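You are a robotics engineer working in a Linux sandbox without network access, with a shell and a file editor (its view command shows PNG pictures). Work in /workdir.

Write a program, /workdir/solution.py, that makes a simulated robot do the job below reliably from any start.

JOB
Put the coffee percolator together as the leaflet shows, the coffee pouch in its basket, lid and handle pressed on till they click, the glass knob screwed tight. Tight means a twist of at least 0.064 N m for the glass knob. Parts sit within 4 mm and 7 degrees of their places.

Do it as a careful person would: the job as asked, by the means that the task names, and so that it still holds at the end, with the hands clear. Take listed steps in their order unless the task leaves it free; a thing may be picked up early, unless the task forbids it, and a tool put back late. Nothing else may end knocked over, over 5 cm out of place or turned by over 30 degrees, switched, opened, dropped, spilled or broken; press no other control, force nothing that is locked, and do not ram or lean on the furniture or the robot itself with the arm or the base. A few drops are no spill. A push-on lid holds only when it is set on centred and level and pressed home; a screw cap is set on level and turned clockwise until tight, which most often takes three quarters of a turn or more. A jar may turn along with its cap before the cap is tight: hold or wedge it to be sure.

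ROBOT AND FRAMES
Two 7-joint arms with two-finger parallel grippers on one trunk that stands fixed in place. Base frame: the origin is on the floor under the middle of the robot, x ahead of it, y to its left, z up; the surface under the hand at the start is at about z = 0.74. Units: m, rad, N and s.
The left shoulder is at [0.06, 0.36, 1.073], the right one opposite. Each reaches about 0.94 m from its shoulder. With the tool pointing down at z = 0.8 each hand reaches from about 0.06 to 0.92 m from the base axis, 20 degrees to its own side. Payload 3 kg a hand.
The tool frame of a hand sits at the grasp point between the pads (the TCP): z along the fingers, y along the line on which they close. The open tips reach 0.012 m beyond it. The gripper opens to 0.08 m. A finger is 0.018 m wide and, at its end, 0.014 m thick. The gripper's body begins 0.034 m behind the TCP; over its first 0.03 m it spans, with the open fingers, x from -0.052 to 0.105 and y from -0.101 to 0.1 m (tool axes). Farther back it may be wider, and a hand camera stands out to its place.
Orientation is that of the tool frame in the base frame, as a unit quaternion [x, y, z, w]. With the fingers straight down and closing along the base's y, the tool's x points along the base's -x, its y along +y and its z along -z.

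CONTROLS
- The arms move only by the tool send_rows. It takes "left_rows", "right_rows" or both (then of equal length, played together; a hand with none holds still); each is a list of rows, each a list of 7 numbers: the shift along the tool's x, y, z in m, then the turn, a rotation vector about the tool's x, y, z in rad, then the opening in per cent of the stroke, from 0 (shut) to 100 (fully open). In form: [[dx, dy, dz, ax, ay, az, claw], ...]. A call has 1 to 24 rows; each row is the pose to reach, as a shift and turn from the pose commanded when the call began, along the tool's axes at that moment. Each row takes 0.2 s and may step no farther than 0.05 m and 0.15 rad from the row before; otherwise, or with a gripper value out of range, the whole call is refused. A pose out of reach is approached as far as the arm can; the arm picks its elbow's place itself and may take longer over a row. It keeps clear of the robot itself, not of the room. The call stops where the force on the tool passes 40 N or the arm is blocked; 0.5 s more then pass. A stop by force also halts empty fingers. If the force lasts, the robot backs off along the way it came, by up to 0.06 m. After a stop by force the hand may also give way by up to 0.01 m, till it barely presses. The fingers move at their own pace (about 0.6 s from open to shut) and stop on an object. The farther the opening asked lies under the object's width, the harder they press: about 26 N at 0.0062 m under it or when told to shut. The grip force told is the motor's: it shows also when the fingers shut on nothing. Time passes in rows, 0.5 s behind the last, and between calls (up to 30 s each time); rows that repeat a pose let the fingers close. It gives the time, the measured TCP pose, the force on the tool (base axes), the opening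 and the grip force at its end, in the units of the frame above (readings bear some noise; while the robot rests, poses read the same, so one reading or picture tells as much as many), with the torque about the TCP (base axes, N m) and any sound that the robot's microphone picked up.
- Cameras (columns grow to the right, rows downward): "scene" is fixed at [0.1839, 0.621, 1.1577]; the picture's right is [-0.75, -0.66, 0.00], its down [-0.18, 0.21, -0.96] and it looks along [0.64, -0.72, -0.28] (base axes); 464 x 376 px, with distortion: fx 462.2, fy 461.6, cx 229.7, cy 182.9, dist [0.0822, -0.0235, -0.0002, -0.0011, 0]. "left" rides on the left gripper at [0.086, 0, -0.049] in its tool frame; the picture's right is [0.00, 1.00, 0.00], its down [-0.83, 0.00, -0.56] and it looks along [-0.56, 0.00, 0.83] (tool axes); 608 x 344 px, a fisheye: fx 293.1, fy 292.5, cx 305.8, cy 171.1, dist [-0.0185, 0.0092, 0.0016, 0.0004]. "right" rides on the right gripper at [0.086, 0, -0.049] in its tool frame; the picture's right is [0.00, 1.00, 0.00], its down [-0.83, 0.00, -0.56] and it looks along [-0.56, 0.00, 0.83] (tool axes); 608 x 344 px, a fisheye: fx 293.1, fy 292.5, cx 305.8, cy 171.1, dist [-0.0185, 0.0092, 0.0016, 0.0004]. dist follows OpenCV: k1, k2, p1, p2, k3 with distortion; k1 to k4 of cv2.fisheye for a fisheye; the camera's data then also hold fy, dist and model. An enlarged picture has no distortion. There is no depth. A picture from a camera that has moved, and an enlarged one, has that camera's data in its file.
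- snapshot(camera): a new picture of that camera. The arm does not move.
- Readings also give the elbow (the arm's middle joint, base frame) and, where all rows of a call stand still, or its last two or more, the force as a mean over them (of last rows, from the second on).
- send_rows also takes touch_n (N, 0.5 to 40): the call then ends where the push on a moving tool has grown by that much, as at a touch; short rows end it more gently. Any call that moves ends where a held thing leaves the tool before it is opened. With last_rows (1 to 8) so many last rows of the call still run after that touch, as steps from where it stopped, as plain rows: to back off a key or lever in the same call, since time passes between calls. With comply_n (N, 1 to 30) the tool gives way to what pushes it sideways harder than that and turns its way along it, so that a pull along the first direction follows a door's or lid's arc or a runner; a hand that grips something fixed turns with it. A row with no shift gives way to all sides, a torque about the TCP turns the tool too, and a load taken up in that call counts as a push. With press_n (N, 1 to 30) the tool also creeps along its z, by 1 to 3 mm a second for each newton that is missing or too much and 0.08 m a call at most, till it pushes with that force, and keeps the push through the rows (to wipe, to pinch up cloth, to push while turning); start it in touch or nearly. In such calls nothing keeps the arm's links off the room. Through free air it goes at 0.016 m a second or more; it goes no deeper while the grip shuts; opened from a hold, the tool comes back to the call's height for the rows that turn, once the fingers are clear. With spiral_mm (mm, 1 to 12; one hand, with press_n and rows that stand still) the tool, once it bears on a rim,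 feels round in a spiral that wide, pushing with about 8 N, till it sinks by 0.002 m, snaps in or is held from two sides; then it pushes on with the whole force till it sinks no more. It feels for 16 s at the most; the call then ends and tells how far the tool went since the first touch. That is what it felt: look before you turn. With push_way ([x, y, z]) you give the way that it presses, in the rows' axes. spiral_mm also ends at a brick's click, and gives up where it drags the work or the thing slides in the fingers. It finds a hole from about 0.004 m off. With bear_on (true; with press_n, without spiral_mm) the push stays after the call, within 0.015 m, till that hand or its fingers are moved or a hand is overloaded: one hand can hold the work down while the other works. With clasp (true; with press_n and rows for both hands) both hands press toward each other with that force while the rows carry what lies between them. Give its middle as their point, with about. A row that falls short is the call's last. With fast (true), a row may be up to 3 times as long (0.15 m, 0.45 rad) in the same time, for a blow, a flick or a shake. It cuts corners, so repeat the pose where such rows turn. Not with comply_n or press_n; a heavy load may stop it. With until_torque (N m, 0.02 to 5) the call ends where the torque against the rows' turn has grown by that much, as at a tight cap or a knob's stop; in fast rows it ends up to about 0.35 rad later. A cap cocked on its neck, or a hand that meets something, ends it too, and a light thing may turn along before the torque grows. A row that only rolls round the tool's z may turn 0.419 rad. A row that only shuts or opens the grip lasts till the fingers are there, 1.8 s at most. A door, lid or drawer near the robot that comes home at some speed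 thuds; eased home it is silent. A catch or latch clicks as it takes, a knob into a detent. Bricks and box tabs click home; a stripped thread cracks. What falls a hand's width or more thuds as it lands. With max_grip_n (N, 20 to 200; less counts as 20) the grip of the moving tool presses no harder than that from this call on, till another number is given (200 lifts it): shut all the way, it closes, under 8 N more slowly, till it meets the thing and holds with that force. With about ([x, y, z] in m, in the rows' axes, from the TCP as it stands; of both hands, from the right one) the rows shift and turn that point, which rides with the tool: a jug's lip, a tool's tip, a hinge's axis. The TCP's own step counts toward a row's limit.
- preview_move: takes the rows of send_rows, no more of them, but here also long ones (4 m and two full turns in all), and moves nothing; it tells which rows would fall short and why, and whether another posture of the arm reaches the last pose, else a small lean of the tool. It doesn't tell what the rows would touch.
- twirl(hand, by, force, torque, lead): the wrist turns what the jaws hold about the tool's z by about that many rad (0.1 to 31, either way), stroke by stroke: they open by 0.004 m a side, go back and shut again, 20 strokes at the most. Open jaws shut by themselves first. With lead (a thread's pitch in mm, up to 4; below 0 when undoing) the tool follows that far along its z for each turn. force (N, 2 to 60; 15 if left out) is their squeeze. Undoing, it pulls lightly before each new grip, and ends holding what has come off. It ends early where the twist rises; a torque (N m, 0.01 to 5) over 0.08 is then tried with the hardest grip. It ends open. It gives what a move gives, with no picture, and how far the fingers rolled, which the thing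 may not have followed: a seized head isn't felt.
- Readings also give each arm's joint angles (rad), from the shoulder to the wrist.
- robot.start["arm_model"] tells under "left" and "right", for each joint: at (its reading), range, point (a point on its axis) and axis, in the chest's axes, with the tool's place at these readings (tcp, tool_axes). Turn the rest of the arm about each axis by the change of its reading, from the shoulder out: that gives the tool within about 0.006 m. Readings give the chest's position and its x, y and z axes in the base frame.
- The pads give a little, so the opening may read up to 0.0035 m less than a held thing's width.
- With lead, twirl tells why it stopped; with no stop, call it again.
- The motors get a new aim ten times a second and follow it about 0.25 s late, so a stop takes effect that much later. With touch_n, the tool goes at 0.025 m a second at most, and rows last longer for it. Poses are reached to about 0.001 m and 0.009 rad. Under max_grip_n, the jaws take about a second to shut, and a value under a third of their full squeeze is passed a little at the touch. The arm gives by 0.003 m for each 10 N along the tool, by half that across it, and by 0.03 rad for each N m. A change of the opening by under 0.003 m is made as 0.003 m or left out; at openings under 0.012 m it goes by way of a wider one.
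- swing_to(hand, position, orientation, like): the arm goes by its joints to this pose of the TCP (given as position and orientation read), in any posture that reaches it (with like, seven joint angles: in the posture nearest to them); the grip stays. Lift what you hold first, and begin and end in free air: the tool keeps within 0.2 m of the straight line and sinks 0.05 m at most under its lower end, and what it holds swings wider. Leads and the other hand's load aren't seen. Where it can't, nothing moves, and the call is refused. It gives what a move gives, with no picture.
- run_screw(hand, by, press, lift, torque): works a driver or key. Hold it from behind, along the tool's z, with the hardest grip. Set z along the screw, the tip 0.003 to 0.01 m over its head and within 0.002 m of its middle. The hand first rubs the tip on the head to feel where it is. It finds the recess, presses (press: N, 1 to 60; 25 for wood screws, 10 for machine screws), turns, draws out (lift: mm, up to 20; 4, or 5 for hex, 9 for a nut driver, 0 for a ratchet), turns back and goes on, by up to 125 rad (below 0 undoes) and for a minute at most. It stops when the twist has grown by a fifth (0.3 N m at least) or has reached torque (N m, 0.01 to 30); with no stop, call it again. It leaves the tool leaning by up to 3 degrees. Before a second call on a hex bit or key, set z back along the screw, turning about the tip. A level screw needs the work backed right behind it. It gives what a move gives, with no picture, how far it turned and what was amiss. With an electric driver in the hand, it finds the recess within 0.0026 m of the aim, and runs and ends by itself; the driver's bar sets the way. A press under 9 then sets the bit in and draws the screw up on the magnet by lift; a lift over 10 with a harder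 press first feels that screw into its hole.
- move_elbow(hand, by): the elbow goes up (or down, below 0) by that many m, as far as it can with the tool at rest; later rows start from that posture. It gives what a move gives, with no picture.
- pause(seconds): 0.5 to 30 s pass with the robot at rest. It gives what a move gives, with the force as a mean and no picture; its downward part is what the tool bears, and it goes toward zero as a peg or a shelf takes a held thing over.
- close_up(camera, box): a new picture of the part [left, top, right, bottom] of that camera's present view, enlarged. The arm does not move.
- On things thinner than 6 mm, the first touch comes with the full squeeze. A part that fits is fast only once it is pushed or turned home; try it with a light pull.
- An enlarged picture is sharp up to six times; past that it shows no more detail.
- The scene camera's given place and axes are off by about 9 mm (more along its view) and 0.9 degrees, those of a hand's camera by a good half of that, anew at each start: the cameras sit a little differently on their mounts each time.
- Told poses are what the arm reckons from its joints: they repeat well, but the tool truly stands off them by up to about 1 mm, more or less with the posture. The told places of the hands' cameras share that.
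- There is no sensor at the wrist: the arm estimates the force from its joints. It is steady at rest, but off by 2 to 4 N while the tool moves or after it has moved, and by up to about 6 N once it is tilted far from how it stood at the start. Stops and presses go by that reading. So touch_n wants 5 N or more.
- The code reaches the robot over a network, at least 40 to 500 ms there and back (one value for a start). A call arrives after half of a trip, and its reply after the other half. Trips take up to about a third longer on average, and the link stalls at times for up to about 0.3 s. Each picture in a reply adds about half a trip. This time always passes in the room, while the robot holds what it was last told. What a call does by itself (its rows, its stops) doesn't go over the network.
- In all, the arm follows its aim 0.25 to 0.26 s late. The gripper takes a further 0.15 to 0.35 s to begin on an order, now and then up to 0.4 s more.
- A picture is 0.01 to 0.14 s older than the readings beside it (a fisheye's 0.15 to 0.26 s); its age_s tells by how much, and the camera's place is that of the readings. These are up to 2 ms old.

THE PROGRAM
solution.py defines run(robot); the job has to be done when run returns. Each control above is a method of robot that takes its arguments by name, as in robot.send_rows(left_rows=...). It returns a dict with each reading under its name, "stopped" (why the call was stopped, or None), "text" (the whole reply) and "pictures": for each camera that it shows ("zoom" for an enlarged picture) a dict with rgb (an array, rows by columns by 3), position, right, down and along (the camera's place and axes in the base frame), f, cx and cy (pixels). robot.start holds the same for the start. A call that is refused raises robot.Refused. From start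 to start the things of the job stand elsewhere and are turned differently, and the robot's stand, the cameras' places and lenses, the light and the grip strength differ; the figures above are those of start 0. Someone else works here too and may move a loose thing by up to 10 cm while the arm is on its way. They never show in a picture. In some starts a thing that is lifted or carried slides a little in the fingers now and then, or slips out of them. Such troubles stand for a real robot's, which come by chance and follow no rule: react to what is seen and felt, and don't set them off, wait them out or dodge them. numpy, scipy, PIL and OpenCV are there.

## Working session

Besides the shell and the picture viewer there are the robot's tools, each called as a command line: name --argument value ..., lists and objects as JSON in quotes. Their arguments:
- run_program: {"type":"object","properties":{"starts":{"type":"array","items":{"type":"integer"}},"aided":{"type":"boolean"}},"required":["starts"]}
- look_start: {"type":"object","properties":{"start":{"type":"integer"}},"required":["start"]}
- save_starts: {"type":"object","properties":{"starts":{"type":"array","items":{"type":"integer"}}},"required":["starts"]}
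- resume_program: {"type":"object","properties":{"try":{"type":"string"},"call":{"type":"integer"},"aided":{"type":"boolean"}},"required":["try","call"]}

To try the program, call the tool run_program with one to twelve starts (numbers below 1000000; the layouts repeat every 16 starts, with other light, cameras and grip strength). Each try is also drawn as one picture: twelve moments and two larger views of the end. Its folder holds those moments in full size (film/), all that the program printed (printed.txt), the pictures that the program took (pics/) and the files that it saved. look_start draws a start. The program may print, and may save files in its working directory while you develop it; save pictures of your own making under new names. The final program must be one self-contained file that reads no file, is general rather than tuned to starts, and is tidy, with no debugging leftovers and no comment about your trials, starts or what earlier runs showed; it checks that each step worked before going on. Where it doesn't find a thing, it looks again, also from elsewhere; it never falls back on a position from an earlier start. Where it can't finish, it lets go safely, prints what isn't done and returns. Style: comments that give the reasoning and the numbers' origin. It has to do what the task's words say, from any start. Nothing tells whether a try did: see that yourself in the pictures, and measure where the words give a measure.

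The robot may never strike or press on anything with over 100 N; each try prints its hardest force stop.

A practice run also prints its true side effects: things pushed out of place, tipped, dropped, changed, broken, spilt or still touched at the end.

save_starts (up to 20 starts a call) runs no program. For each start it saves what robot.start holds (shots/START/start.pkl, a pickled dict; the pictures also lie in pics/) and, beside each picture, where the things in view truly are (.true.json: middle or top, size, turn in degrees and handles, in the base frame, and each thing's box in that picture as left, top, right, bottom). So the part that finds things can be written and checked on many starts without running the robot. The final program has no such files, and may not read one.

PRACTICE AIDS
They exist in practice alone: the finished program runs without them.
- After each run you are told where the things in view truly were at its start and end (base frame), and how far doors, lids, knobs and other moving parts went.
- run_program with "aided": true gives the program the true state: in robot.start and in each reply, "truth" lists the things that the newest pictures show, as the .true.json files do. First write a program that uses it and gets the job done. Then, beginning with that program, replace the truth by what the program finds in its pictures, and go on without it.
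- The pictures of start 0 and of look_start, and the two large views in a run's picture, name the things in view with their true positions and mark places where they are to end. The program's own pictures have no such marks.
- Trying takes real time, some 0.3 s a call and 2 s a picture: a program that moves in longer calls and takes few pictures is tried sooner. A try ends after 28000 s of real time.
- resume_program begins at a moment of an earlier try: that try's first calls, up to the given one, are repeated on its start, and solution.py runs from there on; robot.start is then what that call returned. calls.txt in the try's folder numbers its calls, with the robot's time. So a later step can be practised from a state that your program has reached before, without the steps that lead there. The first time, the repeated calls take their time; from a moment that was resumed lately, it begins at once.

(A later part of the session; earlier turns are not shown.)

```bash
cd /workdir; cat > rep.sh <<'E'
#!/bin/bash
# rep.sh RUN [regex]: the main lines of each start of a run
for d in /workdir/runs/$1_*; do echo "##### $d"; grep -E "${2:-Trouble|Traceback|Error|Mishap|seated .* False|doesn|END|thud|TRUE|lowered|set down}" $d/printed.txt | cut -c1-${3:-200}; done
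E
chmod +x rep.sh; ./rep.sh 019 'Trouble|Traceback|Error|Mishap|seated .* False|END|thud'
```

```text
##### /workdir/runs/019_start0
[210 460s] seated pouch False {'centre': [0.646, -0.002, 0.84], 'tilt': 0, 'foot_top_z': [0.827, 0.853]}
Trouble: the fingers shut on 0 mm, which isn't the plate.
Trouble: can't find the pot.
Trouble: can't find the pot.
Trouble: can't find the pot.
Traceback (most recent call last):
<run_path>.Mishap: gave up
[358 875s] END real 522s cpu 88s
##### /workdir/runs/019_start1
[139 285s] seated spring False {'centre': [0.688, -0.015, 0.815], 'tilt': 0, 'foot_top_z': [0.806, 0.824]}
[206 390s] seated pouch False {'centre': [0.688, -0.017, 0.84], 'tilt': 0, 'foot_top_z': [0.827, 0.853]}
Trouble: the handle doesn't click home.
Trouble: the handle doesn't click home.
Trouble: the handle doesn't click home.
[618 1218s] END real 920s cpu 53s
##### /workdir/runs/019_start3
[154 359s] seated spring False {'centre': [0.704, -0.028, 0.815], 'tilt': 0, 'foot_top_z': [0.806, 0.824]}
[400 872s] seated handle False {'centre': [0.699, -0.113, 0.817], 'tilt': 0, 'foot_top_z': [0.772, 0.863]}
[402 882s] END real 636s cpu 43s
##### /workdir/runs/019_start4
Trouble: there is no room to set the pot down.
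[187 406s]   send l {} [0.7438 0.1254 0.9134] F [-1.1, 0.2, -1.1] w 0.0 heard: thud stopped in row 6 (left hand): the held thing left the tool; 
Trouble: the basket is not in the fingers.
[440 915s] END real 640s cpu 57s
##### /workdir/runs/019_start5
Trouble: the pin is not where it was seen.
[462 862s] END real 687s cpu 45s
##### /workdir/runs/019_start6
Trouble: the stem is not in the fingers.
Trouble: the stem is not where it was seen.
Trouble: no hand gets at the stem.
Trouble: no hand gets at the stem.
Traceback (most recent call last):
<run_path>.Mishap: gave up
[215 518s] END real 365s cpu 104s
```

```bash
cd /workdir && cat build.sh && wc -l src/* && cat src/a_head.py src/b_vision.py
```

```text
#!/bin/bash
# build.sh [dev]: join the modules into solution.py
cd /workdir; cat src/[a-y]_*.py > solution.py; [ "$1" = dev ] && cat src/z_dev.py >> solution.py; python3 -m py_compile solution.py && wc -l solution.py
   92 src/a_head.py
  282 src/b_vision.py
  137 src/c_parts.py
  260 src/d_hands.py
  259 src/e_table.py
  359 src/f_job.py
  125 src/z_dev.py
 1514 total
"""Put the coffee percolator together.

The leaflet's order is: stem into the well of the pot, then spring, basket, pouch and spreader
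plate down the stem, lid pressed on, knob screwed into the lid, handle pressed onto its pin.

Every part is round, so each is described by its cross-section and found by laying the edges of
that shape over the pictures of the hand cameras. Each part is measured three times: on the
table to grip it, in the fingers to aim it, and in its place to check it.

Units are m, rad and N in the base frame, except where a table says mm.
"""
from copy import copy
from dataclasses import dataclass, replace
from functools import cached_property, lru_cache
from itertools import product

import cv2
import numpy as np
from scipy.optimize import least_squares
from scipy.spatial.transform import Rotation

MM = 0.001
TABLE = 0.74  # height of the table top, from the task
UP = np.array([0.0, 0.0, 1.0])
SKIN = 5 * MM  # spacing of the points that stand for a surface when room is checked


def unit(v):
    return v / (np.linalg.norm(v, axis=-1, keepdims=True) + 1e-12)


def turn(vector):
    """The matrix of a rotation vector."""
    return Rotation.from_rotvec(vector).as_matrix()


def heading(angle):
    """The level unit vector at this angle from the base's x."""
    return np.array([np.cos(angle), np.sin(angle), 0.0])


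def bearing(v):
    return float(np.arctan2(v[1], v[0]))


def wrap(angle):
    return (angle + np.pi) % (2 * np.pi) - np.pi


def gap(a, b):
    """The level distance between points."""
    return np.linalg.norm(np.asarray(a)[..., :2] - np.asarray(b)[..., :2], axis=-1)


def at_height(point, z):
    return np.array([point[0], point[1], z])


def square_to(axis):
    """Two unit vectors that make a right-handed frame with the axis."""
    first = unit(np.cross(np.eye(3)[np.argmin(np.abs(axis))], axis))
    return first, np.cross(axis, first)


def ring(radius, height, count):
    return np.array([radius * heading(2 * np.pi * k / count) + height * UP for k in range(count)])


def grid(spans, step):
    """Shifts in steps over a box with these half sizes."""
    lines = [np.arange(-round(span / step), round(span / step) + 1) * step for span in spans]
    return np.stack(np.meshgrid(*lines, indexing="ij"), axis=-1).reshape(-1, len(spans))


# The part of the table's plane that the hands can reach, in steps of 3 mm.
TABLE_SPOTS = np.array([0.74, -0.12, TABLE]) + grid((0.24, 0.58, 0), 3 * MM)


@dataclass(frozen=True)
class Place:
    """Where a round part is: the middle of its foot, the way its axis points, and how well
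    that matched the picture (0 to 1)."""
    foot: np.ndarray
    axis: np.ndarray
    match: float = 0.0

    def frame(self):
        return np.column_stack([*square_to(self.axis), self.axis])

    def along(self, distance):
        return self.foot + distance * self.axis


# ---------------------------------------------------------------------------------- shapes


class Lathe:
    """A solid of revolution, given by its cross-section: (radius, height) in mm, out along the
    bottom, up the outside, in over the top and down the bore. Flutes, coils or folds take the
    true edges up to rough mm from it."""

    CELL = 0.25 * MM

    def __init__(self, *section, rough=0.3):
        self.section, self.rough = np.array(section, float) * MM, rough * MM
        self.radius, self.height = self.section.max(axis=0)
        solid = np.zeros((int(self.height / self.CELL) + 5, int(self.radius / self.CELL) + 5), np.uint8)
        cv2.fillPoly(solid, [np.round(self.section / self.CELL + [0, 2]).astype(np.int32)], 1)
        # Shaved by a cell, so that a point on the surface doesn't hide itself.
        self.solid = cv2.erode(solid, np.ones((3, 3), np.uint8)) > 0
        self.sides = np.roll(self.section, -1, axis=0) - self.section
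        self.normals = unit(self.sides[:, ::-1] * [1, -1])
        outline = np.vstack([np.linspace(corner, corner + side, int(np.linalg.norm(side) / SKIN) + 1, endpoint=False)
                             for corner, side in zip(self.section, self.sides)])
        self.skin = np.vstack([ring(r, z, int(2 * np.pi * r / SKIN) + 1) for r, z in outline])

    def hides(self, place, points, eye):
        """Which of the points this solid hides from the eye."""
        frame = place.frame()
        start = (points - place.foot) @ frame
        way = unit(eye - points) @ frame
        # Each ray is followed through the ball round the solid.
        ball = np.hypot(self.radius, self.height / 2)
        entry = np.maximum(0.7 * MM, ((self.height / 2 * UP - start) * way).sum(axis=1) - ball)
        steps = entry[:, None] + np.arange(0, 2 * ball, 0.8 * MM)
        x, y, z = (start[:, k, None] + way[:, k, None] * steps for k in range(3))
        rows = np.clip(z / self.CELL + 2.5, 0, self.solid.shape[0] - 1).astype(int)
        columns = np.minimum(np.hypot(x, y) / self.CELL + 0.5, self.solid.shape[1] - 1).astype(int)
        return self.solid[rows, columns].any(axis=1)

    def surface(self, place):
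        return place.foot + self.skin @ place.frame().T

    def screen(self, place):
        return lambda points, eye: self.hides(place, points, eye)

    def edges(self, place, eye, spacing):
        """Points on the edges that show from the eye, and the edges' directions there."""
        frame = place.frame()
        ex, ey, ez = (eye - place.foot) @ frame
        out, toward = np.hypot(ex, ey) + 1e-9, np.arctan2(ey, ex)
        points, ways = [], []
        for k, (r, z) in enumerate(self.section):
            before, after = self.normals[k - 1], self.normals[k]
            if r > 0 and before[0] * after[1] > before[1] * after[0]:
                # A corner that stands out of the section is a circle. A sharp one always shows
                # as an edge, a blunt one only where the surface turns away from the eye.
                count = max(12, int(2 * np.pi * r / spacing))
                angle = toward + (np.arange(count) + 0.5) * 2 * np.pi / count
                sight = np.column_stack([out * np.cos(angle - toward) - r, np.full(count, ez - z)])
                first, second = sight @ before > 0, sight @ after > 0
                angle = angle[(first | second) if before @ after < 0.6 else (first != second)]
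                points.append(np.column_stack([r * np.cos(angle), r * np.sin(angle), 0 * angle + z]))
                ways.append(np.column_stack([-np.sin(angle), np.cos(angle), 0 * angle]))
            if after[0] > 0.05:
                # An outward side is a cone, whose outline is two straight lines.
                cosine = (r - after[1] * (ez - z) / after[0]) / out
                count = int(np.linalg.norm(self.sides[k]) / spacing + 0.5)
                if abs(cosine) < 1 and count:
                    line = self.section[k] + (np.arange(count)[:, None] + 0.5) / count * self.sides[k]
                    for angle in toward + np.array([-1, 1]) * np.arccos(cosine):
                        plane = np.array([heading(angle), UP])
                        points.append(line @ plane)
                        ways.append(np.tile(unit(self.sides[k]) @ plane, (count, 1)))
        points, ways = place.foot + np.vstack(points) @ frame.T, np.vstack(ways) @ frame.T
        shown = ~self.hides(place, points, eye)
        return points[shown], ways[shown]


# -------------------------------------------------------------------------------- pictures


def sample(image, pixels):
    """The image's values at these pixels; zero outside it."""
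    shape = pixels.shape[:-1]
    flat = np.clip(pixels.reshape(-1, 2), -9, 9999).astype(np.float32)
    # OpenCV's remap takes fewer than 32768 points a row.
    padded = np.vstack([flat, np.zeros((-len(flat) % 256 + 256, 2), np.float32)]).reshape(-1, 256, 2)
    values = cv2.remap(image, padded, None, cv2.INTER_LINEAR)
    return values.reshape(-1, *image.shape[2:])[:len(flat)].reshape(shape + image.shape[2:])


def disc(radius):
    return cv2.getStructuringElement(cv2.MORPH_ELLIPSE, (2 * round(radius) + 1,) * 2)


class View:
    """An enlarged picture, which is a plain pinhole's, the place of its camera, and the screen
    that its own hand makes. A screen tells which of some points it hides from an eye."""

    # A step in the logarithm of the light of this much a pixel counts as half an edge. The
    # wood's grain and the soft shadows stay well under it.
    EDGE = 0.03

    def __init__(self, picture, mount, hand):
        self.picture, self.hand, self.focal = picture, hand, picture["f"]
        self.centre = np.array([picture["cx"], picture["cy"]])
        self.remount(mount)
        # With logarithms, an edge counts as much in the dark pot as in the sun.
        self.light = np.log(cv2.GaussianBlur(picture["rgb"].astype(np.float32), (0, 0), 0.8) + 10)
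        dx, dy = (cv2.Sobel(self.light, -1, k, 1 - k, scale=1 / 8) for k in (1, 0))
        self.slopes = np.dstack([(dx * dx).mean(2), (dx * dy).mean(2), (dy * dy).mean(2)])
        self.fields = {}

    def remount(self, mount):
        """Correct the camera's told place by a shift and a turn along its own axes."""
        told = np.array([self.picture[k] for k in ("right", "down", "along")])
        self.eye = self.picture["position"] + mount[:3] @ told
        self.axes = turn(mount[3:]).T @ told

    def pixels(self, points):
        local = (points - self.eye) @ self.axes.T
        return self.centre + self.focal * local[..., :2] / np.maximum(local[..., 2:], 1e-3)

    def pixel_size(self, point):
        return max((point - self.eye) @ self.axes[2], 0.03) / self.focal

    def shows(self, points):
        pixels = self.pixels(points)
        inside = ((pixels > 2) & (pixels < np.array(self.light.shape[1::-1]) - 3)).all(axis=-1)
        return inside & ~self.hand(points, self.eye)

    @cached_property
    def colours(self):
        """Each pixel's brightness, warmth (red over blue) and redness (red over green), as
        logarithms less the table's. That takes out the light and the camera's colour cast.
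        Brightness is taken against the pixels round about, which takes out the shadows too."""
        red, green, blue = cv2.split(self.light)
        light = (red + green + blue) / 3
        around = cv2.medianBlur((light * 40).astype(np.uint8), 91) / np.float32(40)
        table = self.pixels(TABLE_SPOTS[self.shows(TABLE_SPOTS)])
        return [plane - np.median(sample(plane, table)) for plane in (light - around, red - blue, red - green)]

    def silhouette(self, skin):
        """A mask of the pixels that a thing with this skin covers."""
        mask = np.zeros(self.light.shape[:2], np.float32)
        x, y = np.round(self.pixels(skin)).astype(int).T
        inside = (x >= 0) & (y >= 0) & (x < mask.shape[1]) & (y < mask.shape[0])
        mask[y[inside], x[inside]] = 1
        return cv2.erode(cv2.dilate(mask, disc(12)), disc(10))

    def across(self, points, ways):
        """In the picture, the unit normals of edges that run these ways."""
        run = unit(self.pixels(points + MM * ways) - self.pixels(points))
        return run[:, ::-1] * [1, -1]

    def field(self, blur):
        """Each pixel's edge as a vector at twice its angle and at most 1 long, smeared over
        about blur pixels. Along a line it adds up; on dots and noise it cancels."""
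        blur = max(1, round(blur))
        if blur not in self.fields:
            xx, xy, yy = cv2.split(self.slopes)
            field = np.dstack([xx - yy, 2 * xy]) / (xx + yy + self.EDGE ** 2)[..., None]
            field = cv2.GaussianBlur(field, (0, 0), blur) * np.hypot(1, blur / 1.5)
            self.fields[blur] = field / np.maximum(1, np.linalg.norm(field, axis=2, keepdims=True))
        return self.fields[blur]

    def support(self, points, ways, shifts, step):
        """For each shift of these edges, how well the picture bears them out (0 to 1)."""
        nx, ny = self.across(points, ways).T
        field = self.field(0.5 * step / self.pixel_size(points.mean(axis=0)))
        found = sample(field, self.pixels(points + shifts[:, None]))
        return (found[..., 0] * (nx * nx - ny * ny) + found[..., 1] * 2 * nx * ny).mean(axis=1)

    def nearest_edges(self, points, ways, reach):
        """For each point, the best edge of its direction within reach pixels: where it is, its
        normal, and its strength (0 for none)."""
        pixels, normals = self.pixels(points), self.across(points, ways)
        offsets = np.arange(-np.ceil(reach) - 1, np.ceil(reach) + 1.5)
        xx, xy, yy = np.moveaxis(sample(self.slopes, pixels[:, None] + offsets[:, None] * normals[:, None]), 2, 0)
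        nx, ny = normals[:, :1], normals[:, 1:]
        energy = np.maximum(xx * nx * nx + 2 * xy * nx * ny + yy * ny * ny, 0)
        strength = energy / (energy + self.EDGE ** 2) * (energy > 0.8 * (xx + yy))
        left, middle, right = (np.sqrt(energy[:, k:len(offsets) - 2 + k]) for k in range(3))
        peak = (middle >= left) & (middle > right)
        offsets = offsets[1:-1] + peak * 0.5 * (right - left) / np.where(peak, 2 * middle - left - right, 1)
        strength = strength[:, 1:-1] * peak
        pick = np.arange(len(points)), np.argmax(strength * np.exp(-(offsets / reach) ** 2), axis=1)
        return pixels + offsets[pick][:, None] * normals, normals, strength[pick]


def visible_edges(view, shape, place, spacing, screens):
    points, ways = shape.edges(place, view.eye, spacing)
    shown = view.shows(points)
    for screen in screens:
        shown &= ~screen(points, view.eye)
    return points[shown], ways[shown]


def fit(views, shape, place, slack, lean=0.0, screens=(), reach=2 * MM):
    """Move the shape from a place that is right within about reach till its edges lie on those
    in the views. slack (x, y, z) and lean tell how far it can truly be off in each way; zero
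    holds it. The result's match is the share of its edges that were found."""
    slack = np.array([*slack, lean, lean]) + 1e-9
    first, sideways = place, np.array(square_to(place.axis))
    middle = first.along(shape.height / 2)

    def moved(change):
        spin = turn(change[3:] @ sideways)
        return lambda points: middle + change[:3] + (points - middle) @ spin.T

    change, match = np.zeros(5), 0.0
    for share in (1, 0.7, 0.5, 0.3, 0.15, 0, 0):
        rows, misses, hits = [np.diag(1 / slack)], [-change / slack], []
        for view in views:
            size = view.pixel_size(middle)
            points, ways = visible_edges(view, shape, place, 5 * size, screens)
            if len(points) < 12:
                continue
            span = max(1.8, max(share * reach, 1.5 * shape.rough) / size)
            found, normals, strength = view.nearest_edges(points, ways, span)
            miss = ((found - view.pixels(points)) * normals).sum(axis=1)
            # Neighbouring points share their errors, so each counts as good to 2 pixels only.
            weight = np.sqrt(strength / (1 + (miss / (0.4 * span)) ** 2)) / 2
            slopes = [((view.pixels(moved(nudge)(points)) - view.pixels(points)) * normals).sum(axis=1) / 1e-5
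                      for nudge in 1e-5 * np.eye(5)]
            rows.append(np.column_stack(slopes) * weight[:, None])
            misses.append(miss * weight)
            hits.append(np.sqrt(strength) * (np.abs(miss) < max(1.0, shape.rough / size)))
        if not hits:
            return replace(first, match=0.0)
        change = change + slack * np.linalg.lstsq(np.vstack(rows) * slack, np.concatenate(misses), rcond=None)[0]
        place = Place(moved(change)(first.foot), turn(change[3:] @ sideways) @ first.axis)
        match = float(np.concatenate(hits).mean())
    return replace(place, match=match)


def locate(views, shape, place, spans, lean=0.0, screens=()):
    """Find the shape within spans (x, y, z) of the place: try a grid of shifts, a finer one
    round each of the best few, and fit from there. Several are followed up because the two
    edges of a thin wall are easily taken for each other."""
    spacing = (shape.radius + shape.height) / 20
    edges = [(view, *visible_edges(view, shape, place, spacing, screens)) for view in views]

    def scores(shifts, step):
        return sum((view.support(points, ways, shifts, step) for view, points, ways in edges if len(points)),
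                   np.zeros(len(shifts)))

    step = max(1.2 * MM, max(spans) / 10)
    coarse = grid(spans, step)
    fine = grid(np.minimum(spans, step), step / 3)
    remaining, results = scores(coarse, step), []
    while len(results) < 4 and remaining.max() > -1:
        shift = coarse[np.argmax(remaining)]
        remaining[np.linalg.norm(coarse - shift, axis=1) < 1.9 * step] = -1
        shift = shift + fine[np.argmax(scores(shift + fine, step / 3))]
        results.append(fit(views, shape, replace(place, foot=place.foot + shift), spans, lean, screens,
                           reach=step / 2 + lean * (shape.radius + shape.height / 2)))
    return max(results, key=lambda result: result.match)



def calibrate(views, shape, place, screens):
    """The camera's error on its mount, and the place of a shape that it saw from all sides: only
    with the right mount do the views agree on that place. Also gives how far they still differ."""
    mount, spans = np.zeros(6), (0.015, 0.015, 0.01)
    top = shape.height * UP
    for _ in range(3):
        seen = []
        for view in views:
            view.remount(mount)
            found = locate([view], shape, place, spans, screens=screens)
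            seen.append(view.axes @ (found.foot + top - view.eye))

        def misses(guess):
            for view in views:
                view.remount(guess[:6])
            apart = [view.eye + point @ view.axes - top - at_height(guess[6:], TABLE) for view, point in zip(views, seen)]
            # A view is good to about 0.3 mm; the task puts the mount's error at 5 mm and 0.009 rad.
            return np.concatenate([np.ravel(apart) / (0.3 * MM), guess[:3] / (5 * MM), guess[3:6] / 0.009])

        best = least_squares(misses, [*mount, *place.foot[:2]], x_scale=MM, loss="soft_l1")
        mount, place, spans = best.x[:6], Place(at_height(best.x[6:], TABLE), UP), (3 * MM,) * 3
    return mount, place, np.abs(best.fun[:-6]).max() * 0.3 * MM
```

```bash
cd /workdir && cat src/c_parts.py src/d_hands.py
```

```text
# ----------------------------------------------------------------------------------- parts


# Colours as View.colours gives them; the limits lie about halfway between part and table.
def blue(light, warmth, redness):
    return warmth < -0.9


def pale(light, warmth, redness):
    return (warmth < -0.16) & (warmth > -0.9) & (light > -0.8)


def dark(light, warmth, redness):
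    return (light < -0.4) & (warmth < 0) & (warmth > -0.9)


def brown(light, warmth, redness):
    return (light < -0.3) & (redness > -0.03)


@dataclass(frozen=True, eq=False)
class Part:
    """Lengths are measured on the parts."""
    name: str
    shape: Lathe
    colour: object  # tells its colour from the table's ...
    face: tuple     # ... on this circle (radius and height in mm)
    grip: float     # height of the TCP over its foot: low enough to hold, with the tips clear
    width: float    # across that grip
    seat: float     # height of its foot over the pot's once it is in place


POT = Part("pot", Lathe((0, 0), (55, 0), (56, 3), (49.6, 136), (48.7, 138), (46.35, 138), (53, 4), (0, 4)),
           blue, (30, 138), grip=0.128, width=0.003, seat=0.0)
STEM = Part("stem", Lathe((0, 0), (25.3, 0), (26, 3.3), (4, 18.3), (4, 59), (8.7, 59), (9, 62.3), (4, 62.3), (4, 141),
                          (2.9, 142), (0, 142)),
            pale, (16, 10), grip=0.132, width=0.008, seat=0.004)
SPRING = Part("spring", Lathe((5.9, 0.7), (7.9, 0.7), (7.9, 17), (5.9, 17), rough=0.7),
              dark, (4, 11), grip=0.014, width=0.016, seat=0.066)
BASKET = Part("basket", Lathe((4.5, 0), (39.2, 0), (40.8, 1.7), (42.5, 40), (40.4, 40), (39, 2), (7, 2), (7, 33),
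                              (6.3, 34), (4.5, 34)),
              pale, (24, 38), grip=0.032, width=0.014, seat=0.084)
POUCH = Part("pouch", Lathe((9, 0), (25.3, 0), (30.4, 9), (30.2, 13), (26, 26), (11.6, 26), (8.5, 21), rough=1.0),
             pale, (18, 26), grip=0.017, width=0.059, seat=0.086)
PLATE = Part("plate", Lathe((4.5, 0), (43.4, 0), (43.5, 2), (8, 2), (8, 15.3), (7.3, 16), (4.5, 16)),
             pale, (28, 2), grip=0.017, width=0.016, seat=0.124)
LID = Part("lid", Lathe((43.8, 0), (45.2, 0), (45.8, 7), (49.9, 7), (50, 9), (48.8, 9.6), (16, 20), (16, 32),
                        (10.8, 32), (10.8, 16), (44, 7)),
           blue, (33, 15), grip=0.034, width=0.032, seat=0.131)
KNOB = Part("knob", Lathe((0, 0), (10, 0), (10, 6.7), (16, 6.7), (16.4, 18.5), (14.5, 27), (8, 32), (0, 33), rough=0.8),
            pale, (7, 24), grip=0.021, width=0.032, seat=0.157)
HANDLE = Part("handle", Lathe((4.5, 0), (11.5, 0), (11.6, 30), (12.7, 65), (12.1, 78.5), (9.2, 91), (0, 91), (0, 30),
                              (4.5, 30), rough=0.4),
              brown, (4, 45), grip=0.065, width=0.0255, seat=0.033)
STEPS = (STEM, SPRING, BASKET, POUCH, PLATE, LID, KNOB, HANDLE)
# These are too small or too uneven for their size in a picture to tell how far off they are.
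ROUGH = (SPRING, POUCH, KNOB)

# The handle's pin stands this far out from the pot's axis, on a bracket opposite the spout.
PIN, PIN_OUT = Lathe((0, 0), (4, 0), (4, 28), (3, 29), (0, 29)), 0.086
# Spout, bracket and pin as tubes: distance out toward the pin, height and radius, in mm.
TUBES = (((-52, 52, 9), (-73, 69, 8), (-76, 108, 7), (-93, 130, 5)),
         ((54, 31, 8), (94, 31, 8)),
         ((86, 35, 4), (86, 62, 4)))


def tubes(pot, yaw):
    """Points along the pot's tubes when the pin faces this way, with direction and radius."""
    plane, rows = np.array([heading(yaw), UP]), []
    for tube in TUBES:
        for first, last in zip(tube, tube[1:]):
            line = np.linspace(first, last, 8) * MM
            way = unit(line[1, :2] - line[0, :2]) @ plane
            rows.append(np.column_stack([pot.foot + line[:, :2] @ plane, np.tile(way, (8, 1)), line[:, 2]]))
    return np.split(np.vstack(rows), [3, 6], axis=1)


def pot_yaw(views, pot):
    """The way the pot's pin faces: where the outlines of its tubes meet the most edges."""
    def score(view, yaw):
        centres, ways, radii = tubes(pot, yaw)
        sideways = radii * unit(np.cross(ways, view.eye - centres))
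        points, ways = np.vstack([centres - sideways, centres + sideways]), np.vstack([ways, ways])
        shown = view.shows(points) & ~POT.shape.hides(pot, points, view.eye)
        if not shown.any():
            return 0.0
        return shown.sum() * view.support(points[shown], ways[shown], np.zeros((1, 3)), 3 * MM)[0]

    return max(np.radians(np.arange(-180, 180, 2)), key=lambda yaw: sum(score(view, yaw) for view in views))


def middle(part, place):
    return place.along(part.shape.height / 2)


def resting_places(part):
    """The ways the part can rest, with its middle over the origin."""
    if part is HANDLE:
        return [Place(12 * MM * UP - heading(a) * part.shape.height / 2, heading(a))
                for a in np.radians(np.arange(0, 360, 10))]
    return [Place(np.zeros(3), UP)]


def sightings(view, part, spots):
    """The likeliest places of the part among these spots of the table, in one wide view."""
    member = part.colour(*view.colours).astype(np.float32)
    circle = ring(*np.array(part.face) * MM, 10)
    if part is HANDLE:
        circle += np.outer(np.linspace(-35, 35, len(circle)) * MM, UP)
    near = cv2.dilate(member, np.ones((5, 5)))
    peaks = []
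    for rest in resting_places(part):
        face = rest.foot + circle @ rest.frame().T
        likely = spots[sample(near, view.pixels(spots + face[4])) > 0.5]
        share = sample(member, view.pixels(likely[:, None] + face)).mean(axis=1)
        likely, share = likely[share > 0.55], share[share > 0.55]
        # Within a tile of 5 cm the same edges show, so they are worked out once for it.
        tiles = np.floor(likely[:, :2] / 0.05) @ [1000, 1]
        for tile in np.unique(tiles):
            inside = tiles == tile
            centre = likely[inside].mean(axis=0)
            points, ways = part.shape.edges(replace(rest, foot=centre + rest.foot), view.eye,
                                            (part.shape.radius + part.shape.height) / 14)
            scores = share[inside] * view.support(points, ways, likely[inside] - centre, 3 * MM)
            peaks.append((scores.max(), share[inside][scores.argmax()],
                          replace(rest, foot=likely[inside][scores.argmax()] + rest.foot)))
    found = []
    for _, share, place in sorted(peaks, key=lambda peak: -peak[0]):
        if all(gap(middle(part, place), middle(part, other)) > 0.015 for other in found):
            place = fit([view], part.shape, place, (5 * MM, 5 * MM, 4 * MM), lean=0.1 * (part is HANDLE), reach=3 * MM)
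            points, _ = part.shape.edges(place, view.eye, 3 * MM)
            found.append(replace(place, match=place.match * share * view.shows(points).mean()))
            if len(found) == 4:
                break
    return found


# ----------------------------------------------------------------------------------- hands


class Mishap(Exception):
    """A step went wrong, in a way that a new look and a new try may mend."""


# From the task: the camera's place and axes in the tool frame, and how far the tips stand out.
CAMERA = np.array([0.086, 0.0, -0.049])
CAMERA_AXES = unit(np.array([[0, 1, 0], [-0.83, 0, -0.56], [-0.56, 0, 0.83]]))
TIPS = 0.012
# From the arm's model: the wrist lies behind the TCP and off the tool's axis, and at most so
# far from the shoulder.
WRIST_BEHIND, WRIST_ASIDE, STRETCH = 0.207, 0.088, 0.719


@dataclass(frozen=True)
class Pose:
    """Where the TCP is and how the hand is held. At yaw 0 the fingers point down with the
    camera on the robot's side. tilt swings the tips away from the camera's side, and roll
    lowers one finger. The yaw isn't wrapped, so it also tells how the wrist is wound."""
    position: np.ndarray
    yaw: float
    tilt: float = 0.0
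    roll: float = 0.0

    @cached_property
    def axes(self):
        return Rotation.from_euler("ZXY", [self.yaw, self.roll, np.pi - self.tilt]).as_matrix()

    def angles(self):
        return np.array([self.yaw, self.tilt, self.roll])

    def moved(self, shift):
        return replace(self, position=self.position + shift)

    def outward(self, points):
        """Points of the tool frame in the base frame."""
        return self.position + points @ self.axes.T

    def inward(self, points):
        return (points - self.position) @ self.axes

    def putting(self, point, target):
        """The hand held like this, with this point of the tool frame at the target."""
        return self.moved(target - self.outward(point))

    def way_to(self, goal, step):
        """Poses at even steps to the goal. Turns of 0.1 rad keep within the rows' limit, also
        in a long call about a changing axis."""
        shift, spin = goal.position - self.position, goal.angles() - self.angles()
        count = int(max(np.linalg.norm(shift) / step, np.abs(spin).sum() / 0.1)) + 1
        return [Pose(self.position + share * shift, *(self.angles() + share * spin))
                for share in np.arange(1, count + 1) / count]


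def hand_boxes(opening):
    """The hand as boxes in the tool frame, each by two corners in mm. The first five, which
    are pads, fingers and palm, are those that the camera can see."""
    y = opening / 2 / MM
    return MM * np.array([[(-9, y, -9), (9, y + 15, 12)], [(-9, -y - 15, -9), (9, -y, 12)],
                          [(-11, y, -40), (11, y + 27, -9)], [(-11, -y - 27, -40), (11, -y, -9)],
                          [(-20, -104, -110), (20, 104, -35)],
                          [(-54, -16, -88), (-29, 16, -43)],  # the box behind the palm
                          [(20, -14, -100), (110, 14, -62)], [(76, -14, -75), (98, 14, -45)],  # the camera
                          [(-48, -90, -WRIST_BEHIND / MM), (48, 90, -110)]])


@lru_cache(maxsize=None)
def hand_skin(opening):
    faces = []
    for low, high in hand_boxes(opening):
        lines = [np.linspace(a, b, int((b - a) / (2 * SKIN)) + 2) for a, b in zip(low, high)]
        points = np.array(list(product(*lines)))
        faces.append(points[(np.isclose(points, low) | np.isclose(points, high)).any(axis=1)])
    return np.vstack(faces)


def hand_screen(pose, opening):
    def hides(points, eye):
        start = pose.inward(eye)
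        # Grown by 1.5 mm, lest a finger's own outline be taken for a part's.
        boxes = hand_boxes(opening)[:5, :, None] + np.array([-1.5 * MM, 1.5 * MM])[:, None, None]
        crossings = (boxes - start) / (pose.inward(points) - start + 1e-12)
        enter, leave = crossings.min(axis=1).max(axis=-1), crossings.max(axis=1).min(axis=-1)
        return ((enter < leave) & (enter < 1) & (leave > 0)).any(axis=0)
    return hides


# The under side of a ball as thick as the forearm.
FOREARM = np.vstack([ring(0.07 * np.sin(a), -0.07 * np.cos(a), int(40 * np.sin(a)) + 1)
                     for a in np.linspace(0, np.pi / 2, 9)])


class Arm:
    """One arm, its camera and what it holds."""

    def __init__(self, robot, name):
        self.robot, self.name, self.side = robot, name, 1 if name == "left" else -1
        self.shoulder = np.array([0.06, 0.36 * self.side, 1.073])
        self.lens = robot.start["pictures"][name]
        self.mount, self.calibrated = np.zeros(6), False
        self.pose, self.opening = Pose(np.zeros(3), 0.0), 0.08
        # The part held, the pose at which it was gripped, its place and skin in the tool frame.
        self.part = self.taken = self.hold = self.load = None
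        self.read(robot.start)

    def read(self, reply):
        yaw, roll, pitch = Rotation.from_quat(reply[self.name + "_orientation"]).as_euler("ZXY")
        self.pose = Pose(np.array(reply[self.name + "_position"]), self.pose.yaw + wrap(yaw - self.pose.yaw),
                         wrap(np.pi - pitch), roll)
        self.width = reply[self.name + "_width"]
        if self.part and self.width < self.part.width / 2:
            part, self.part = self.part, None
            raise Mishap(f"the {part.name} is not in the fingers")

    # -- what it can reach

    def azimuth(self, point):
        return bearing(point - self.shoulder)

    def yaws(self, point):
        """The hand's yaws at a point, in steps of 15 degrees. By the arm's model the last joint
        goes 164 degrees either way from a middle that lies 45 degrees inward."""
        return self.azimuth(point) + np.radians(-45 * self.side + np.arange(-150, 151, 15))

    def wrist(self, pose):
        behind = pose.outward(-WRIST_BEHIND * UP)
        inward = self.shoulder - behind
        return behind + WRIST_ASIDE * unit(inward - (inward @ pose.axes[:, 2]) * pose.axes[:, 2])

    def spare_reach(self, pose):
        return STRETCH - np.linalg.norm(self.wrist(pose) - self.shoulder)

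    def within_reach(self, pose, spare):
        return pose.moved(min(0.0, self.spare_reach(pose) - spare) * heading(self.azimuth(pose.position)))

    def works_at(self, pot):
        """Whether it can hold the longest part upright over a pot here, with reach to spare."""
        return self.spare_reach(Pose(pot.along(0.3), 0.0)) > 0.02

    def skin(self, pose, opening):
        """Points on hand and forearm. The elbow is always up, so the straight line from the
        wrist to the shoulder is the lowest that the forearm can be."""
        wrist = self.wrist(pose)
        balls = [wrist + FOREARM + k * 0.06 * unit(self.shoulder - wrist) for k in range(4)]
        return np.vstack([pose.outward(hand_skin(round(opening, 3))), *balls])

    def body(self, pose):
        """The same with the load."""
        if not self.part:
            return self.skin(pose, self.opening)
        return np.vstack([self.skin(pose, self.part.width), pose.outward(self.load)])

    # -- moves

    def send(self, poses, **options):
        """One call through these poses. The rows count from the measured pose while the arm
        adds them to the commanded one, so each call also takes out the error of the last."""
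        rows = [[*self.pose.inward(pose.position), *Rotation.from_matrix(self.pose.axes.T @ pose.axes).as_rotvec(),
                 100 * self.opening / 0.08] for pose in poses]
        reply = self.robot.send_rows(**{self.name + "_rows": np.array(rows).tolist()}, **options)
        self.read(reply)
        return reply

    def follow(self, goals, step=0.04):
        """Go through free air by way of these poses."""
        goals, end = list(goals), goals[-1]
        for _ in range(10):
            rows, last = [], self.pose
            while goals and len(rows) < 24:
                rows += last.way_to(goals[0], step)
                last = goals.pop(0) if len(rows) <= 24 else last
            stopped = self.send(rows[:24])["stopped"]
            if stopped:
                raise Mishap(f"the {self.name} arm stopped: {stopped}")
            if not goals and np.linalg.norm(self.pose.position - end.position) < 4 * MM:
                return
            goals = goals or [end]
        raise Mishap(f"the {self.name} arm fell short")

    def settle(self, goal, tolerance):
        """Go to a pose close by, exactly; with a load, it is its foot that counts. Play in the
        joints leaves some 0.5 mm after each move, by chance, so it may take a few tries."""
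        point = self.hold.foot if self.part else np.zeros(3)
        self.follow([goal], 0.02)
        for _ in range(6):
            if gap(self.pose.outward(point), goal.outward(point)) < tolerance:
                return
            self.send([self.pose.putting(point, goal.outward(point))])

    def feel(self, z, force=8, step=4 * MM):
        """Go straight down to this height of the TCP, or till the push has grown by force. The
        reading is off by up to 4 N on the move, so less than twice that would stop on nothing."""
        rows = self.pose.way_to(replace(self.pose, position=at_height(self.pose.position, z)), step)
        for first in range(0, len(rows), 24):
            reply = self.send(rows[first:first + 24], touch_n=force)
            if reply["stopped"]:
                break
        return reply

    def rise(self, height):
        self.follow([self.within_reach(self.pose.moved(height * UP), 0.003)], 0.02)

    def set_jaws(self, opening, **options):
        self.opening = opening
        self.send([self.pose], **options)

    def grip(self, part, place, skin):
        """Shut on the part. The soft pouch gets the lightest grip there is."""
        self.set_jaws(0.0, max_grip_n=20 if part is POUCH else 200)
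        if not -0.0035 - part.width / 10 < self.width - part.width < 0.003 or self.width < 0.001:
            raise Mishap(f"the fingers shut on {self.width / MM:.0f} mm, which isn't the {part.name}")
        self.part, self.taken, self.load = part, self.pose, self.pose.inward(skin)
        self.note_hold(place)

    def note_hold(self, place):
        self.hold = Place(self.pose.inward(place.foot), place.axis @ self.pose.axes)

    def held(self, pose=None):
        pose = pose or self.pose
        return Place(pose.outward(self.hold.foot), pose.axes @ self.hold.axis)

    def upright(self, foot, yaw):
        """The pose that holds the part upright with its foot at this point."""
        x, y, z = self.hold.axis
        return Pose(foot, yaw, np.arctan2(-x, -z), np.arcsin(y)).putting(self.hold.foot, foot)

    def release(self):
        part, self.part = self.part, None
        self.set_jaws(gape(part))

    # -- pictures

    def zoom(self, box):
        picture = self.robot.close_up(camera=self.name, box=[int(edge) for edge in box])["pictures"]["zoom"]
        return View(picture, self.mount, hand_screen(self.pose, self.width))

    def rest(self):
        """A fisheye's picture is up to 0.26 s old and the arm still swings after a move."""
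        self.read(self.robot.pause(seconds=0.5))

    def look(self, points, margin):
        """An enlarged picture of these points with a margin round them."""
        x, y, z = ((self.pose.inward(points) - CAMERA) @ CAMERA_AXES.T).T
        # A fisheye puts a point as far from the picture's middle as its angle from the axis.
        pixels = self.lens["f"] * np.arctan2(np.hypot(x, y), z)[:, None] * unit(np.column_stack([x, y]))
        low, high = pixels.min(axis=0), pixels.max(axis=0)
        size = np.array(self.lens["rgb"].shape[1::-1])
        # Under 29 pixels to each side the picture would be enlarged over six times.
        half = np.clip((high - low).max() / 2 + self.lens["f"] * margin / z.mean(), 29, size.min() / 2)
        centre = np.clip((low + high) / 2 + [self.lens["cx"], self.lens["cy"]], half, size - half)
        return self.zoom([*(centre - half), *(centre + half)])


def gape(part):
    """How far the jaws open round a part: 8 mm to each side."""
    return min(0.08, part.width + 0.016)
```

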